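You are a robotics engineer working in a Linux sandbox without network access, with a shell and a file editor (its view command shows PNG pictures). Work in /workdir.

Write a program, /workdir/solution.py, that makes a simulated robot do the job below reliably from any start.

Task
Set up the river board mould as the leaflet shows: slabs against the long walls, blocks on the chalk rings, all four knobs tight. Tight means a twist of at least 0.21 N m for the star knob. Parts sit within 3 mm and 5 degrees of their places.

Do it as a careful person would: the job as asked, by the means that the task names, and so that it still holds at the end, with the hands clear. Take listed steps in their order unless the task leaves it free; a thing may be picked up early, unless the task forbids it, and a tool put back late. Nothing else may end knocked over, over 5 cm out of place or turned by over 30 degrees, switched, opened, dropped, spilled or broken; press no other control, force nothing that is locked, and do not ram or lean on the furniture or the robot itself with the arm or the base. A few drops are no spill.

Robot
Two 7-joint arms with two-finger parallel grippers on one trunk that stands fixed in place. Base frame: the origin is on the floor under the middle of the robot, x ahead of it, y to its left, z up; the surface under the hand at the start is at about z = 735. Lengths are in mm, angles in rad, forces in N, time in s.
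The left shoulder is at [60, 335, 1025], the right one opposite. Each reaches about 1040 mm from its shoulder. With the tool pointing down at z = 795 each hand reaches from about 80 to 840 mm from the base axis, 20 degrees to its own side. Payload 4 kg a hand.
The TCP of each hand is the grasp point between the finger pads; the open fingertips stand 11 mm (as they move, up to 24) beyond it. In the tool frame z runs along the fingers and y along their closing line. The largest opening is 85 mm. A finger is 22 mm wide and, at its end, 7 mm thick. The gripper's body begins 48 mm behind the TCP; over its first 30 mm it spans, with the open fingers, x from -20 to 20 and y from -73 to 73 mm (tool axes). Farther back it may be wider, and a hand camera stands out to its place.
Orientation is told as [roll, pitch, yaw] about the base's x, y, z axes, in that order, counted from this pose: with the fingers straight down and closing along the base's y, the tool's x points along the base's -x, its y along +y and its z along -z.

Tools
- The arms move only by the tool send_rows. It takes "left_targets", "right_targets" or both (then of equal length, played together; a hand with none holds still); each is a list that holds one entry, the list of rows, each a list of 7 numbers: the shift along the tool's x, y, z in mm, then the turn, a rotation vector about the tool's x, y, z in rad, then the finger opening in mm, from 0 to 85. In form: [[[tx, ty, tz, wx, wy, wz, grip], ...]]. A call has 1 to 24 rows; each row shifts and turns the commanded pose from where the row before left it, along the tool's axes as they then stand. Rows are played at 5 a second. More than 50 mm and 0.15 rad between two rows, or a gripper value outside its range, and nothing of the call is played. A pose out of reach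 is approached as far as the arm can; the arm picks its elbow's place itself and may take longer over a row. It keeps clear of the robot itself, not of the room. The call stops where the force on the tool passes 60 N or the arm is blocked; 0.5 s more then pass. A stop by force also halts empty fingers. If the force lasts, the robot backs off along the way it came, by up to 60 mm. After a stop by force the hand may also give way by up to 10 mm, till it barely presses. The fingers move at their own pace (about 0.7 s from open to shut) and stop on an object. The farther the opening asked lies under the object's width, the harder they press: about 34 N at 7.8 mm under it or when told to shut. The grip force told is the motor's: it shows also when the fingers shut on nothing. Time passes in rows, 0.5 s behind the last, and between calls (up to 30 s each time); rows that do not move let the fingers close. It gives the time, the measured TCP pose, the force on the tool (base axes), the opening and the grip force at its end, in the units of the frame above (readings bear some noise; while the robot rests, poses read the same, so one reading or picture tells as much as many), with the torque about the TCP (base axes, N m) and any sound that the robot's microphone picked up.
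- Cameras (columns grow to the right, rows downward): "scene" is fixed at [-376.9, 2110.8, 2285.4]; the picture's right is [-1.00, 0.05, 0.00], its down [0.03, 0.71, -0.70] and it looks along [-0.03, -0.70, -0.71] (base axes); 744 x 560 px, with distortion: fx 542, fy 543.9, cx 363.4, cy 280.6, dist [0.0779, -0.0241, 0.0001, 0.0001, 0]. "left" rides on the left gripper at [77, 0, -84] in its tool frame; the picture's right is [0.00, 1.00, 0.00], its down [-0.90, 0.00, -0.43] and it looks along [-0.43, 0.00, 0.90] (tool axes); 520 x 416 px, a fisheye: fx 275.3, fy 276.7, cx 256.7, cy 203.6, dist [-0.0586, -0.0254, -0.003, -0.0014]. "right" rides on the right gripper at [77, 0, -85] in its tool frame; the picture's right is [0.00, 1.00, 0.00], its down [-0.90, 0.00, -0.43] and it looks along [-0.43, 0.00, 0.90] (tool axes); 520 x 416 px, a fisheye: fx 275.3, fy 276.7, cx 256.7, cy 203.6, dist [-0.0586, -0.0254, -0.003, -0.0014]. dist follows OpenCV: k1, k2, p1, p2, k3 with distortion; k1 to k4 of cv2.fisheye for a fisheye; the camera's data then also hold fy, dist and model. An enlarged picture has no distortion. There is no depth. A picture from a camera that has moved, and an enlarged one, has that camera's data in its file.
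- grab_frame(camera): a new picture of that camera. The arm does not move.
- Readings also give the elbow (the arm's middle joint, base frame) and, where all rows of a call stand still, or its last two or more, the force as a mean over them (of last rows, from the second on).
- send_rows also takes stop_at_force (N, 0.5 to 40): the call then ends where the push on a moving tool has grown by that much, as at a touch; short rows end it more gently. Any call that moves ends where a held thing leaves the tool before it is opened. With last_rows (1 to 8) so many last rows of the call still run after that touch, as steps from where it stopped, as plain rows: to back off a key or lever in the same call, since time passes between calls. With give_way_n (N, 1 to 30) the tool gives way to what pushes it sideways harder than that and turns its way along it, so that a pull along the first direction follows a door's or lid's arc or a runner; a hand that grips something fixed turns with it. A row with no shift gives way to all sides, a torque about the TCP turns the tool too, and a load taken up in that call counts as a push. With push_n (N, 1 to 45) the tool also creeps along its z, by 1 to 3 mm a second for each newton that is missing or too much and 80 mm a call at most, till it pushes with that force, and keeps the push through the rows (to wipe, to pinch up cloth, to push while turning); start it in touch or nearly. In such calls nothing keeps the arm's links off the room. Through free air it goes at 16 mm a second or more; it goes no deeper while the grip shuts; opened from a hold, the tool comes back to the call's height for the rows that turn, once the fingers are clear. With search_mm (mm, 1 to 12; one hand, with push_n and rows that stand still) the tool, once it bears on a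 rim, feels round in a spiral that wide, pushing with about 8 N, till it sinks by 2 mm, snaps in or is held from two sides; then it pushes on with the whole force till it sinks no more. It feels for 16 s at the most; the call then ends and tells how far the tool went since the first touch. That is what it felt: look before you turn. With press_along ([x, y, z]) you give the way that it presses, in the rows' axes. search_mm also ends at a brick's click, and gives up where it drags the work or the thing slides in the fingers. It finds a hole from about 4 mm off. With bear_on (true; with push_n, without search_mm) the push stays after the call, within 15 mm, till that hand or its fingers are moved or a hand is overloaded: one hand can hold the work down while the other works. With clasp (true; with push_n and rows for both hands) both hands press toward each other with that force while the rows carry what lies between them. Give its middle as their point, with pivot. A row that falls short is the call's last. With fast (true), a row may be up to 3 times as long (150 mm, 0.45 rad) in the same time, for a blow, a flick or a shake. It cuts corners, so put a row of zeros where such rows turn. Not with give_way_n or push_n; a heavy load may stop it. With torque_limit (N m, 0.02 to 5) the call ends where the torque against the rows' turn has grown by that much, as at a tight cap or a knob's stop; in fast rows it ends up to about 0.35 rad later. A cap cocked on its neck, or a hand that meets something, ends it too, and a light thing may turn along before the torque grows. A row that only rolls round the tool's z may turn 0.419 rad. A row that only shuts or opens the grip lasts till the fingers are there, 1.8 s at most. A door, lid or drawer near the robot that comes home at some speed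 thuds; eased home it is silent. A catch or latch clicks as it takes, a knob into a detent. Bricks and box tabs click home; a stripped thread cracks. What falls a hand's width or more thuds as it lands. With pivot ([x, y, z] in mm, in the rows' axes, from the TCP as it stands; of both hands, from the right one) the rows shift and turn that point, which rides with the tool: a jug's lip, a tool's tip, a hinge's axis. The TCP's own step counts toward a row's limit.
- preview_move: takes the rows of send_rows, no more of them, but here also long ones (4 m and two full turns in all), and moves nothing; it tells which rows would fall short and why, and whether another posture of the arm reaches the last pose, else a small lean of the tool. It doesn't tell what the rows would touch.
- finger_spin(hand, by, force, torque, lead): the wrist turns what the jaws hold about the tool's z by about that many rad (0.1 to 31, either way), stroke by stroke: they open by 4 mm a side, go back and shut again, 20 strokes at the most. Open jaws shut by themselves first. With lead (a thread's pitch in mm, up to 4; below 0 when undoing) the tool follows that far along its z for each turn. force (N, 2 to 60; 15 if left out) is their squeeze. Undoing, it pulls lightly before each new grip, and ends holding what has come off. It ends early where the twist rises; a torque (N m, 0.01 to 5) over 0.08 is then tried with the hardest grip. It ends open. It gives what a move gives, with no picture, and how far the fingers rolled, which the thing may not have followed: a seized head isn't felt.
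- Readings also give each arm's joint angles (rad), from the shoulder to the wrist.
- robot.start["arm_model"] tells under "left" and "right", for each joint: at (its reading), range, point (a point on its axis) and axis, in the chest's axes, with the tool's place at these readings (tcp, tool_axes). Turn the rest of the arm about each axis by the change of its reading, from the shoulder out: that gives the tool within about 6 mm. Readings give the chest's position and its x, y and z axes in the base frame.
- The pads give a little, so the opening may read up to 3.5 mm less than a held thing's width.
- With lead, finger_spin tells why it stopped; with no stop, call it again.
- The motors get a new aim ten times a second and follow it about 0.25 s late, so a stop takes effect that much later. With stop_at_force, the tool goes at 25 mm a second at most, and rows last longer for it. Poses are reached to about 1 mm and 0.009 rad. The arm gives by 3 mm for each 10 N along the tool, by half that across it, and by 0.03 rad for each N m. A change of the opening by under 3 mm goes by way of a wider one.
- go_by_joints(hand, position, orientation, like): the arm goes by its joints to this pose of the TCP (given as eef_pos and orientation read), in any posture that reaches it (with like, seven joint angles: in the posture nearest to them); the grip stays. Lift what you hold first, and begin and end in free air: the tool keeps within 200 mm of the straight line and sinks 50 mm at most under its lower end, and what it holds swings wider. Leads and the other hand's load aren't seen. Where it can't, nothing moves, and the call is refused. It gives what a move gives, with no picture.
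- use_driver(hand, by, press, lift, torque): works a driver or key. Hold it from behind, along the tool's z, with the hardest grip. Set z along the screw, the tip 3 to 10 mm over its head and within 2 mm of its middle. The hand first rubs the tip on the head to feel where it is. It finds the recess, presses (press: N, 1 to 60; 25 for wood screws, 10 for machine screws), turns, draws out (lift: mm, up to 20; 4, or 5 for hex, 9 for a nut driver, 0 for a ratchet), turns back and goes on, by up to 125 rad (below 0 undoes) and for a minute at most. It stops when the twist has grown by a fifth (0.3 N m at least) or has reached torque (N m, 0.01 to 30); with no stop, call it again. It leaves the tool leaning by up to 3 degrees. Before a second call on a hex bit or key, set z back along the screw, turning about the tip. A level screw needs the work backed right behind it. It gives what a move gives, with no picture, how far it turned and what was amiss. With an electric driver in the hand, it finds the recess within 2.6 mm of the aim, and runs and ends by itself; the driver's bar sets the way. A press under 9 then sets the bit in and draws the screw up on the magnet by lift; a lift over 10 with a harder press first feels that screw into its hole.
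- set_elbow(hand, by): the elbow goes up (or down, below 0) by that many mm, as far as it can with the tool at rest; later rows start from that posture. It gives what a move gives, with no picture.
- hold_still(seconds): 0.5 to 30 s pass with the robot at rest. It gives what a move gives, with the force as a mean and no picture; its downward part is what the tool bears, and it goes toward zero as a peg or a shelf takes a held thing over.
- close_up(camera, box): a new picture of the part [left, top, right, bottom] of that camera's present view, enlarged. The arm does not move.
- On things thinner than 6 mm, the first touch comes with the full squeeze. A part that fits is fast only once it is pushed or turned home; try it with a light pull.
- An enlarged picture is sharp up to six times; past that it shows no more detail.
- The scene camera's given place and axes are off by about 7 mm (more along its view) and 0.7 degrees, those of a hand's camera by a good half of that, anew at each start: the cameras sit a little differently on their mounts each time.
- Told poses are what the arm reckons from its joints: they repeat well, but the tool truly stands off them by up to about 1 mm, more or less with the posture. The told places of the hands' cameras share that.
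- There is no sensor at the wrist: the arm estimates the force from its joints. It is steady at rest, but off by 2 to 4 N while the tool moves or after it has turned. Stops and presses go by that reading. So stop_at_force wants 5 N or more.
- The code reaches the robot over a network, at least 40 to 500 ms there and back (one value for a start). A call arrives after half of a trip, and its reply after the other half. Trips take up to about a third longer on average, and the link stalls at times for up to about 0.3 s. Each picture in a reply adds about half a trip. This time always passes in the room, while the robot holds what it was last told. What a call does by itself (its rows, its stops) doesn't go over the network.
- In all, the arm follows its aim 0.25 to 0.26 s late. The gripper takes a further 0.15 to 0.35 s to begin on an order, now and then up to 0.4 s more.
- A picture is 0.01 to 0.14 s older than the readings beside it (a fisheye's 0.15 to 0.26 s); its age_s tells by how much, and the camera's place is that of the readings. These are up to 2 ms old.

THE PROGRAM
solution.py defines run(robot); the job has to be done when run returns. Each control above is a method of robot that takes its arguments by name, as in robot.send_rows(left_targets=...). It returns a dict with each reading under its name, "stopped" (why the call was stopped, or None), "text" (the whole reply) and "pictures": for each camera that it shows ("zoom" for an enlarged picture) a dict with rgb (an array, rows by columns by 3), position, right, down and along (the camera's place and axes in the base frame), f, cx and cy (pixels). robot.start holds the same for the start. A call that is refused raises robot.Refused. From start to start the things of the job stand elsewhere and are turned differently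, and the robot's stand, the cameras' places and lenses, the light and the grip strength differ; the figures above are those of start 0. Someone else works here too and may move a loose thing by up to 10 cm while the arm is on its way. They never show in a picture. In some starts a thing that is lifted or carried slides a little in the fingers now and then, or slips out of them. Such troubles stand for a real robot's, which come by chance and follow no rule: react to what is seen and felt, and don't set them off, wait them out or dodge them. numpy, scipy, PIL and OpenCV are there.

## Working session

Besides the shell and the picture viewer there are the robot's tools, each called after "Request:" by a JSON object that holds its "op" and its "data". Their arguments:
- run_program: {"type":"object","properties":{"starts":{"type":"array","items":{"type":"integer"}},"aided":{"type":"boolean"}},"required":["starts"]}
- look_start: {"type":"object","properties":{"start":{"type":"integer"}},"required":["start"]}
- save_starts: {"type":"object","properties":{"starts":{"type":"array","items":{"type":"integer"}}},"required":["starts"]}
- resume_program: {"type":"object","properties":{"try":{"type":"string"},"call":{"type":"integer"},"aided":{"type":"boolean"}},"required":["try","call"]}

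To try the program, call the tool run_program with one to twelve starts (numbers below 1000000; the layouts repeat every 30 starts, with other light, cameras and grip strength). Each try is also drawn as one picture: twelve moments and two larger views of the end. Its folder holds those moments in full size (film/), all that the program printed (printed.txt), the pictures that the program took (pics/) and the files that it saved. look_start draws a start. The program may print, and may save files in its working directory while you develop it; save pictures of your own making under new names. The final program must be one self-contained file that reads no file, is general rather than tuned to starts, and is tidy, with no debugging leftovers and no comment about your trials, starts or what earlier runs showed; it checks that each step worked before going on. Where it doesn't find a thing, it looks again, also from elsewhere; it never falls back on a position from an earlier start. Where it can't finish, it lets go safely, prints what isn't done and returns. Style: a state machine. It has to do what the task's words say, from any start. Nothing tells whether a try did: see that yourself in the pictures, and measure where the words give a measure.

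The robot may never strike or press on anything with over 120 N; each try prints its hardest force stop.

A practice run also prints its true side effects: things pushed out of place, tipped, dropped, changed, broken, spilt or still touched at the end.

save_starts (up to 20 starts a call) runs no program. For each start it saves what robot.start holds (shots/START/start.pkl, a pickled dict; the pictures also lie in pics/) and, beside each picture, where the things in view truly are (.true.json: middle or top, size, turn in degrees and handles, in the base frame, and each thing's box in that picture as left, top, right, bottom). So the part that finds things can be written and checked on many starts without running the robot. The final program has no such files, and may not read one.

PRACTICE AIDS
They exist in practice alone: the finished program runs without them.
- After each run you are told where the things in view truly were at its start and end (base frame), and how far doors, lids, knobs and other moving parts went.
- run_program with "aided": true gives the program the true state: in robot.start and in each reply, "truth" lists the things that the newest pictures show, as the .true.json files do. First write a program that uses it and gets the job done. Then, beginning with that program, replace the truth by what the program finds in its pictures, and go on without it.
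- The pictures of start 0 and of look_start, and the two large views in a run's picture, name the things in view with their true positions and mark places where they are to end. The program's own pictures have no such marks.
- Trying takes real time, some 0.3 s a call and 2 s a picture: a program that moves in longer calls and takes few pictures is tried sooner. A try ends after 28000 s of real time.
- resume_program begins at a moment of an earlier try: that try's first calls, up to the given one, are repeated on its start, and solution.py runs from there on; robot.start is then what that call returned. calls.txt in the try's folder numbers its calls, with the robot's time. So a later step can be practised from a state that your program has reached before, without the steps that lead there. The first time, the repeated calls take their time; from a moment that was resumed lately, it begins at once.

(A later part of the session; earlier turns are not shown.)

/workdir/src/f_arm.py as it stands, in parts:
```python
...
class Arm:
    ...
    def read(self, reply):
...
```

```bash
cd /workdir; cat x8.py; cut -c1-330 runs/014_start5/out.txt | tail -32; head -40 runs/014_start5/printed.txt
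```

```text
def run(robot):
    robot.start=dict(robot.start,pictures=robot.grab_frame(camera='right')['pictures'])
    a=Arm(robot,'right');a.opening=42
    c=np.array([460.5,-59.6,851.5]);y=math.degrees(0.754)
    a.go(pointing_down(c,y-60),rest=2)
    def step(d,tag):
        a.play([a.aim@frame(rot=turn(EZ*d))]*3)
    for k in range(5): step(0.04,'free')
    a.go(pointing_down(c,y-60),rest=2)
    a.grip(0,1)
    a.play([a.aim@frame(rot=turn(-EZ*0.1*(k+1))) for k in range(7)])
    for k in range(60):
        step(0.05,'tight')
        if 'crack' in a.report: break
    a.grip(42)
 #40 576.7 step<run<run r [460.3, -59.3, 851.2] [-0.003, 0.003, -1.08] F [3.6, 1.5, -0.5] M [0.16, 0.47, 0.25] gap 31.7 25.8 q [-0.04  0.98 -1.19  1.63  0.96  1.22  0.69] E [ 406. -352. 1263.]  
 #41 577.9 step<run<run r [460.0, -58.9, 851.3] [-0.002, -0.002, -1.133] F [4.5, 1.2, -0.2] M [0.16, 0.87, 0.05] gap 31.7 26.0 q [-0.03  0.97 -1.18  1.63  0.95  1.22  0.64] E [ 404. -349. 1266.]  
 #42 579.1 step<run<run r [460.2, -59.1, 851.4] [-0.002, -0.001, -1.181] F [3.8, 0.2, 0.1] M [0.38, 0.44, 0.0] gap 31.9 25.6 q [-0.03  0.97 -1.17  1.63  0.94  1.21  0.6 ] E [ 403. -348. 1268.]  
 #43 580.3 step<run<run r [460.1, -59.1, 851.5] [0.0, 0.002, -1.236] F [3.5, 0.5, -0.2] M [0.23, 0.48, -0.17] gap 31.9 25.8 q [-0.03  0.96 -1.16  1.64  0.94  1.2   0.55] E [ 401. -348. 1271.]  
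 #44 581.5 step<run<run r [460.1, -59.0, 851.6] [-0.002, 0.001, -1.284] F [3.7, 2.1, -0.1] M [0.04, 0.96, -0.09] gap 31.9 26.1 q [-0.02  0.95 -1.15  1.63  0.93  1.19  0.51] E [ 399. -347. 1273.]  
 #45 582.7 step<run<run r [460.1, -59.1, 851.7] [-0.003, 0.002, -1.339] F [4.0, 0.7, 0.3] M [0.4, 0.69, -0.05] gap 31.9 26.1 q [-0.02  0.95 -1.13  1.63  0.91  1.18  0.47] E [ 398. -346. 1276.]  
 #46 583.9 step<run<run r [460.2, -59.2, 851.8] [-0.005, 0.002, -1.387] F [4.4, 0.8, -0.4] M [0.19, 0.97, -0.11] gap 31.7 25.7 q [-0.02  0.94 -1.12  1.63  0.9   1.18  0.43] E [ 396. -344. 1278.]  
 #47 585.1 step<run<run r [460.2, -59.0, 851.9] [-0.005, 0.003, -1.436] F [3.4, 1.5, 0.0] M [0.4, 0.44, 0.0] gap 31.7 26.0 q [-0.02  0.94 -1.12  1.63  0.9   1.18  0.38] E [ 396. -345. 1277.]  
 #48 586.3 step<run<run r [460.1, -59.3, 852.1] [-0.003, 0.002, -1.492] F [3.8, 0.8, 0.7] M [0.19, 0.88, -0.02] gap 31.2 25.7 q [-0.01  0.93 -1.11  1.63  0.89  1.17  0.33] E [ 394. -343. 1281.]  
 #49 588.2 step<run<run r [460.1, -59.1, 852.1] [-0.004, 0.002, -1.541] F [4.7, 1.1, 1.4] M [0.28, 1.05, -0.45] gap 30.7 25.2 q [-0.01  0.93 -1.1   1.63  0.88  1.16  0.29] E [ 393. -341. 1283.]  
 #50 589.4 step<run<run r [460.1, -59.1, 852.1] [-0.005, 0.0, -1.592] F [4.2, 1.6, 2.7] M [0.22, 0.98, -0.29] gap 30.5 25.7 q [-0.    0.92 -1.09  1.63  0.87  1.15  0.24] E [ 391. -340. 1285.]  
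 #51 590.6 step<run<run r [460.1, -59.4, 852.1] [-0.005, 0.0, -1.642] F [4.5, 0.6, 2.3] M [0.38, 0.84, -0.2] gap 29.5 26.0 q [ 0.    0.91 -1.07  1.63  0.86  1.15  0.2 ] E [ 389. -339. 1287.]  
 #52 591.8 step<run<run r [460.1, -59.2, 852.0] [-0.002, 0.002, -1.697] F [3.2, 0.7, -0.1] M [0.51, 0.93, -0.37] gap 29.3 26.0 q [ 0.01  0.9  -1.06  1.64  0.85  1.13  0.15] E [ 387. -337. 1290.]  
 #53 593.0 step<run<run r [460.1, -59.5, 852.0] [-0.003, 0.0, -1.748] F [4.1, 1.1, 0.9] M [0.2, 1.01, -0.38] gap 28.3 25.8 q [ 0.01  0.9  -1.05  1.63  0.84  1.13  0.11] E [ 385. -336. 1292.]  
 #54 594.2 step<run<run r [460.1, -59.3, 852.1] [-0.003, 0.0, -1.784] F [5.0, 2.4, 0.2] M [0.41, 0.66, -0.07] gap 27.6 25.6 q [ 0.01  0.9  -1.05  1.63  0.85  1.13  0.07] E [ 386. -336. 1291.]  
 #55 595.4 step<run<run r [460.1, -59.1, 852.0] [-0.004, 0.002, -1.818] F [6.3, 4.7, 1.5] M [0.38, 0.62, 0.36] gap 28.1 25.7 q [ 0.01  0.89 -1.04  1.64  0.84  1.12  0.04] E [ 385. -335. 1293.]  
 #56 596.6 step<run<run r [460.1, -59.2, 852.0] [-0.004, 0.005, -1.873] F [5.6, 3.6, 0.5] M [0.33, 0.94, 0.26] gap 28.1 25.5 q [ 0.01  0.89 -1.03  1.64  0.83  1.11 -0.01] E [ 383. -334. 1295.]  
 #57 597.8 step<run<run r [460.0, -59.2, 851.9] [-0.004, 0.005, -1.922] F [6.3, 1.3, 0.9] M [0.23, 0.99, 0.57] gap 28.8 25.7 q [ 0.02  0.88 -1.02  1.64  0.82  1.1  -0.05] E [ 381. -333. 1297.]  
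 #58 599.0 step<run<run r [460.1, -59.2, 851.9] [-0.005, 0.005, -1.97] F [3.5, 1.3, 0.4] M [0.47, 0.99, 0.32] gap 29.3 25.4 q [ 0.02  0.87 -1.01  1.64  0.81  1.1  -0.09] E [ 379. -332. 1299.]  
 #59 600.2 step<run<run r [460.0, -59.2, 851.8] [-0.005, 0.007, -2.03] F [6.4, 0.9, 0.5] M [0.57, 1.27, 0.13] gap 30.0 25.6 q [ 0.02  0.87 -0.99  1.64  0.8   1.09 -0.14] E [ 377. -331. 1301.]  
 #60 601.4 step<run<run r [460.1, -59.1, 851.7] [-0.002, 0.002, -2.077] F [5.0, 2.2, 1.0] M [0.36, 1.34, -0.03] gap 30.5 26.0 q [ 0.04  0.86 -0.98  1.64  0.79  1.09 -0.18] E [ 376. -327. 1303.]  
 #61 602.6 step<run<run r [460.0, -59.2, 851.7] [-0.004, 0.002, -2.131] F [5.4, 2.5, 0.5] M [0.17, 1.0, 0.13] gap 30.7 25.8 q [ 0.04  0.85 -0.97  1.64  0.78  1.08 -0.22] E [ 374. -326. 1305.]  
 #62 603.8 step<run<run r [459.9, -59.4, 851.6] [-0.005, 0.0, -2.173] F [3.8, 1.2, 0.0] M [0.5, 0.92, 0.13] gap 31.2 25.2 q [ 0.04  0.85 -0.96  1.64  0.76  1.07 -0.26] E [ 373. -324. 1307.]  
 #63 605.0 step<run<run r [460.0, -59.3, 851.5] [-0.005, 0.002, -2.232] F [1.1, 1.4, 0.7] M [0.28, 0.76, 0.36] gap 31.7 25.8 q [ 0.04  0.85 -0.95  1.64  0.77  1.07 -0.32] E [ 372. -325. 1307.]  
 #64 606.2 step<run<run r [460.0, -59.3, 851.4] [-0.007, 0.002, -2.278] F [3.2, -0.1, 0.4] M [0.48, 0.75, 0.34] gap 31.7 25.5 q [ 0.05  0.84 -0.94  1.64  0.76  1.06 -0.35] E [ 371. -324. 1309.]  
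 #65 607.4 step<run<run r [460.0, -59.3, 851.4] [-0.005, 0.004, -2.327] F [2.4, -0.2, -0.1] M [0.56, 0.73, 0.01] gap 31.9 25.9 q [ 0.05  0.84 -0.93  1.64  0.74  1.05 -0.4 ] E [ 369. -322. 1311.]  
 #66 608.5 step<run<run r [460.0, -59.3, 851.4] [-0.007, 0.003, -2.379] F [3.9, 0.5, -0.5] M [0.49, 0.81, 0.02] gap 31.9 26.0 q [ 0.06  0.83 -0.92  1.64  0.73  1.05 -0.44] E [ 367. -321. 1313.]  
 #67 609.7 step<run<run r [460.3, -59.0, 851.3] [-0.005, 0.0, -2.431] F [3.8, 2.0, -2.3] M [0.65, 1.0, -0.1] gap 31.9 25.8 q [ 0.07  0.83 -0.9   1.64  0.72  1.04 -0.48] E [ 365. -317. 1314.]  
 #68 610.9 step<run<run r [459.7, -59.5, 851.3] [-0.007, 0.002, -2.484] F [3.9, 2.0, -0.8] M [0.77, 1.27, -0.22] gap 31.9 26.4 q [ 0.07  0.82 -0.89  1.64  0.71  1.03 -0.53] E [ 363. -317. 1316.]  
 #69 612.1 step<run<run r [459.6, -59.5, 851.0] [-0.003, 0.004, -2.534] F [3.8, 2.4, -0.4] M [0.62, 0.91, -0.07] gap 31.7 25.7 q [ 0.08  0.81 -0.87  1.65  0.7   1.02 -0.57] E [ 361. -314. 1319.]  
 #70 613.3 step<run<run r [459.3, -59.8, 851.0] [-0.007, 0.0, -2.588] F [1.4, 3.3, 1.3] M [0.47, 0.95, 0.06] gap 31.7 25.9 q [ 0.08  0.81 -0.86  1.64  0.69  1.02 -0.61] E [ 359. -313. 1320.]  
 #71 614.5 grip<run<run r [460.2, -60.4, 851.2] [0.0, 0.005, -2.59] F [5.0, 1.0, 1.2] M [0.35, 0.94, -0.14] gap 42.5 0.0 q [ 0.09  0.8  -0.86  1.65  0.69  1.02 -0.62] E [ 358. -312. 1321.]  
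real 15646-15818 cpu 1 calls 71 pics 0
```

```bash
cd /workdir; cat x6.py x7.py; python - <<'E'
import re
for r in ('012_start5','013_start5'):
    L=open(f'runs/{r}/out.txt').read().split('\n')
    print(r,len(L))
    for l in L[:45]:
        print(re.sub(r'q \[.*?\] E \[.*?\]','',l)[:250])
E
```

```text
def run(robot):
    arms=[Arm(robot,s) for s in('left','right')]
    V=[View(robot.start['pictures'][a.side],a) for a in arms]
    p,q=spot_plate(V);c=p[:3,3]*[1,1,0];say(pz(p),q)
    L,R=arms
    def park(a): a.move(pointing_down([480,470*a.sign,1000],90*a.sign))
    def byj(a,P,like):
        o=Rotation.from_matrix(P[:3,:3]@TOOL_DOWN).as_euler('xyz')
        try: a.read(robot.go_by_joints(hand=a.side,position=P[:3,3].tolist(),orientation=o.tolist(),like=like));a.aim=a.tool
        except robot.Refused as e: say('refused',e)
    for a in arms:
        q=list(a.reply[a.side+'_joint angles']);q[6]=1.5
        byj(a,pointing_down([480,470*a.sign,1000],90*a.sign),q)
    for a in arms[::-1]:
        s=a.sign
        for x,y,z,yaw in [(400,300,900,90),(330,300,880,90),(330,300,880,180),(330,300,880,270),(600,300,900,270),(600,300,900,90),(600,0,900,90),(600,0,900,0),(600,0,900,180),(600,0,900,280),(600,0,900,0),(260,0,880,0),(260,0,880,90),(500,-100,900,90)]:
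            a.move(pointing_down([x,y*s,z],yaw*s))
        a.read(robot.set_elbow(hand=a.side,by=100));a.wait(10)
        for g in (pointing_down([800,0,900],90*s),pointing_down([500,0,900],90*s)):
            d=inverse(a.aim)@g
            r=robot.preview_move(**{a.side+'_targets':[[[*d[:3,3],*turn_of(d[:3,:3]),85]]]});say({k:v for k,v in r.items() if k!='pictures'})
        park(a)


def run(robot):
    robot.start=dict(robot.start,pictures=robot.grab_frame(camera='right')['pictures'])
    a=Arm(robot,'right');say(pz(a.tool),a.roll,a.gap);a.opening=16
    def roll(n,step,dz=0,**kw):
        P=[shifted(a.aim@frame(rot=turn(EZ*step*(k+1))),-EZ*dz*(k+1)) for k in range(n)]
        return a.play(P,**kw)
    P=[a.aim@frame(rot=turn(EZ*0.4*(k+1))) for k in range(8)]
    a.press(P,5)
    a.grip(42)
    n=int((2.7-a.roll)/0.418);roll(n,-0.418)
    stops=0
    for k in range(13):
        a.grip(26)
        ok=roll(12,0.418,0.418/6.283*0.7,torque_limit=0.15)
        if k in(0,) : a.look(carry(a.tool,[0,0,18]),30)
        if not ok: 
            say('STOP',k)
            a.grip(42);n=int((2.7-a.roll)/0.418)
            if n>5: roll(n,-0.418)
            a.grip(0)
            if not roll(24,0.05,torque_limit=0.3): 
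                a.read(robot.hold_still(seconds=1));stops+=1
            a.grip(42);a.look(carry(a.tool,[0,0,18]),30)
            if stops>=2: break
        a.grip(42)
        n=int((2.7-a.roll)/0.418);roll(n,-0.418)
012_start5 18
Traceback (most recent call last):
  File "solution.py", line 1069, in run
    try: _run0(_Robot(robot))
         ~~~~~^^^^^^^^^^^^^^^
  File "solution.py", line 1007, in run
    a=Arm(robot,'right');say(pz(a.tool),a.roll,a.gap);a.opening=16
  File "solution.py", line 713, in __init__
    self.read(robot.start)
    ~~~~~~~~~^^^^^^^^^^^^^
  File "solution.py", line 1049, in _read
    _read0(s, r); h = s.side
    ~~~~~~^^^^^^
  File "solution.py", line 721, in read
    rot = Rotation.from_euler("xyz", reply[self.side + "_orientation"]).as_matrix()
                                     ~~~~~^^^^^^^^^^^^^^^^^^^^^^^^^^^^
KeyError: 'right_orientation'


013_start5 79
 #1 379.1 __init__<run<run r [462.2, -60.6, 861.7] [-0.005, -0.002, 0.005] F [0.5, -0.8, 0.3] M [0.32, -0.03, -0.05] gap 31.9 26.0   
[462.2 -60.6 861.7] yaw -179.7 up [   0.2   -0.5 -100. ] 2.039 31.9
 #2 384.6 press<run<run r [461.3, -60.0, 855.9] [-0.002, 0.002, 3.082] F [2.5, 0.9, 4.2] M [0.84, 0.81, -0.12] gap 31.9 26.2   
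 #3 386.7 grip<run<run r [461.2, -60.0, 855.9] [-0.003, 0.002, 3.081] F [4.8, -0.3, -0.3] M [0.82, 0.74, -0.04] gap 42.0 0.1   
 #4 389.7 roll<run<run r [462.2, -60.9, 852.9] [0.001, -0.004, -0.272] F [1.9, -1.5, -0.4] M [0.34, 0.26, -0.1] gap 42.0 0.1   
 #5 390.9 grip<run<run r [462.1, -59.9, 852.5] [0.0, -0.002, -0.274] F [2.3, 1.0, -0.3] M [0.48, 0.15, -0.08] gap 31.2 15.0   
 #6 396.5 roll<run<run r [461.9, -59.8, 851.6] [0.0, -0.003, 0.993] F [2.0, 3.4, -1.5] M [0.2, 0.07, -0.26] gap 30.7 14.4   
 view 0 run<run<<module> r zoom
 #8 397.8 grip<run<run r [461.6, -60.7, 852.9] [-0.002, 0.005, 0.993] F [1.3, 1.5, -2.1] M [0.13, 0.11, -0.29] gap 42.0 0.1   
 #9 401.8 roll<run<run r [461.7, -60.6, 853.1] [0.003, -0.004, -0.686] F [0.0, 0.8, -1.2] M [-0.02, -0.04, -0.11] gap 42.0 0.0   
 #10 403.6 grip<run<run r [461.8, -60.3, 852.9] [0.0, -0.005, -0.686] F [0.6, -0.2, -1.8] M [0.35, -0.03, -0.09] gap 31.7 14.4   
 #11 404.7 roll<run<run r [461.6, -60.5, 852.7] [-0.004, -0.002, -1.072] F [2.8, 2.6, 1.0] M [-0.36, 0.28, 0.05] gap 31.7 14.2  stopped in row 2 (right hand): the torque grew by the amount asked; the commanded pose is now the measured one stopped in 
STOP 1
 #12 405.9 grip<run<run r [461.6, -60.4, 852.7] [-0.004, 0.0, -1.061] F [1.7, 2.1, -0.2] M [-0.33, 0.3, 0.22] gap 42.5 0.1   
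 #13 407.6 grip<run<run r [461.7, -60.4, 852.8] [-0.004, 0.0, -1.061] F [1.1, 2.2, 0.4] M [-0.36, 0.24, 0.22] gap 31.7 25.8   
 #14 413.0 roll<run<run r [461.2, -60.5, 852.6] [-0.005, -0.002, -2.262] F [-1.7, 1.6, 2.0] M [0.02, 0.15, -0.18] gap 31.2 25.8   
 #15 414.2 grip<run<run r [461.8, -60.8, 852.8] [-0.004, -0.002, -2.262] F [0.2, 0.0, 2.6] M [0.15, 0.0, -0.36] gap 42.5 0.0   
 view 1 run<run<<module> r zoom
 #17 415.2 grip<run<run r [461.7, -60.7, 852.9] [-0.004, -0.002, -2.262] F [0.4, 0.3, 2.3] M [0.14, 0.04, -0.34] gap 42.5 0.0   
 #18 418.0 roll<run<run r [461.4, -61.1, 852.6] [0.003, 0.004, 0.252] F [-3.3, -2.0, 1.3] M [0.01, -0.47, -0.05] gap 42.0 0.0   
 #19 419.8 grip<run<run r [461.4, -60.0, 852.4] [0.005, 0.005, 0.25] F [-4.6, -1.3, 1.6] M [0.12, -0.29, -0.11] gap 28.8 7.4   
 #20 424.1 roll<run<run r [461.2, -60.1, 851.4] [0.002, 0.0, 1.511] F [1.0, 3.4, -1.1] M [-0.08, 0.55, -0.24] gap 27.6 5.1   
 #21 425.3 grip<run<run r [462.5, -60.3, 852.9] [0.002, 0.0, 1.513] F [3.1, 2.6, -0.7] M [0.02, 0.54, -0.21] gap 42.5 0.1   
 #22 428.6 roll<run<run r [462.7, -60.8, 852.6] [-0.003, 0.003, -1.005] F [3.1, 2.8, -0.4] M [-0.26, 0.37, -0.11] gap 42.5 0.0   
 #23 430.8 grip<run<run r [461.7, -60.3, 852.7] [-0.002, 0.0, -1.005] F [2.7, 1.8, -0.7] M [-0.24, 0.34, -0.18] gap 31.9 15.6   
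 #24 434.2 roll<run<run r [460.4, -60.0, 852.0] [-0.007, -0.004, -3.138] F [-0.2, 0.8, 1.2] M [0.43, 0.22, -0.15] gap 31.9 15.1  stopped in row 6 (right hand): the torque grew by the amount asked; the commanded pose is now the measured one stopped in
STOP 3
 #25 435.4 grip<run<run r [460.5, -60.0, 852.1] [-0.007, -0.003, -3.136] F [0.9, -0.3, 0.7] M [0.42, 0.15, -0.12] gap 42.0 0.0   
 #26 438.5 roll<run<run r [461.2, -60.4, 852.1] [0.009, 0.007, -0.206] F [-2.0, 2.6, 0.7] M [-0.44, -0.33, 0.09] gap 42.0 0.2   
 #27 439.7 grip<run<run r [461.1, -59.9, 852.0] [0.009, 0.007, -0.208] F [-1.8, 2.9, 0.8] M [-0.3, -0.41, 0.19] gap 31.7 25.8   
 #28 445.6 roll<run<run r [461.2, -59.8, 851.8] [0.0, 0.007, -1.408] F [4.5, 0.4, -2.0] M [0.57, 0.39, -0.21] gap 31.7 25.8   
 #29 447.1 grip<run<run r [460.3, -59.8, 852.5] [0.0, 0.007, -1.408] F [1.6, -1.8, -1.8] M [0.7, 0.38, -0.08] gap 41.5 0.0   
 view 2 run<run<<module> r zoom
 #31 448.0 grip<run<run r [460.3, -59.8, 852.4] [0.0, 0.007, -1.408] F [1.6, -1.7, -1.8] M [0.7, 0.37, -0.08] gap 41.5 0.1   
 #32 450.6 roll<run<run r [460.7, -60.2, 852.1] [0.012, 0.0, 0.688] F [-1.6, -3.2, -0.4] M [0.4, -0.44, -0.05] gap 41.5 0.1   
 #33 452.6 grip<run<run r [460.7, -60.1, 852.1] [0.007, 0.0, 0.686] F [-2.3, -3.4, -0.6] M [0.41, -0.54, 0.09] gap 31.7 15.4   
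 #34 456.9 roll<run<run r [460.7, -60.5, 851.6] [-0.002, -0.009, 1.946] F [6.8, -0.2, 0.8] M [0.4, 1.05, -0.15] gap 31.7 14.8   
 #35 458.1 grip<run<run r [460.5, -59.6, 851.9] [-0.002, -0.008, 1.955] F [5.0, 1.6, 0.6] M [0.26, 1.04, -0.19] gap 41.5 0.2   
 #36 460.8 roll<run<run r [461.0, -60.1, 852.1] [0.002, 0.011, -0.984] F [3.3, 2.4, -0.4] M [0.15, 0.72, -0.2] gap 41.5 0.1   
 #37 462.6 grip<run<run r [460.8, -59.6, 852.4] [-0.003, 0.009, -0.984] F [3.1, 0.8, 3.0] M [0.19, 0.86, -0.28] gap 31.9 15.6   
 #38 464.1 roll<run<run r [460.8, -59.8, 851.9] [-0.012, 0.005, -2.147] F [1.1, 2.6, -0.9] M [0.0, 0.06, 0.01] gap 31.9 15.4  stopped in row 4 (right hand): the torque grew by the amount asked; the commanded pose is now the measured one stopped in ro
STOP 5
 #39 465.6 grip<run<run r [460.8, -59.8, 851.9] [-0.012, 0.005, -2.138] F [0.4, 0.8, -2.1] M [0.03, 0.13, 0.11] gap 42.5 0.0   
 #40 467.1 grip<run<run r [460.8, -59.8, 851.9] [-0.012, 0.005, -2.138] F [0.0, 0.7, -1.8] M [0.0, 0.02, 0.08] gap 31.9 25.8   
 #41 473.3 roll<run<run r [460.7, -59.9, 851.7] [-0.016, -0.007, 2.949] F [1.9, -0.7, 2.5] M [0.2, 0.31, 0.06] gap 31.9 26.0   
```

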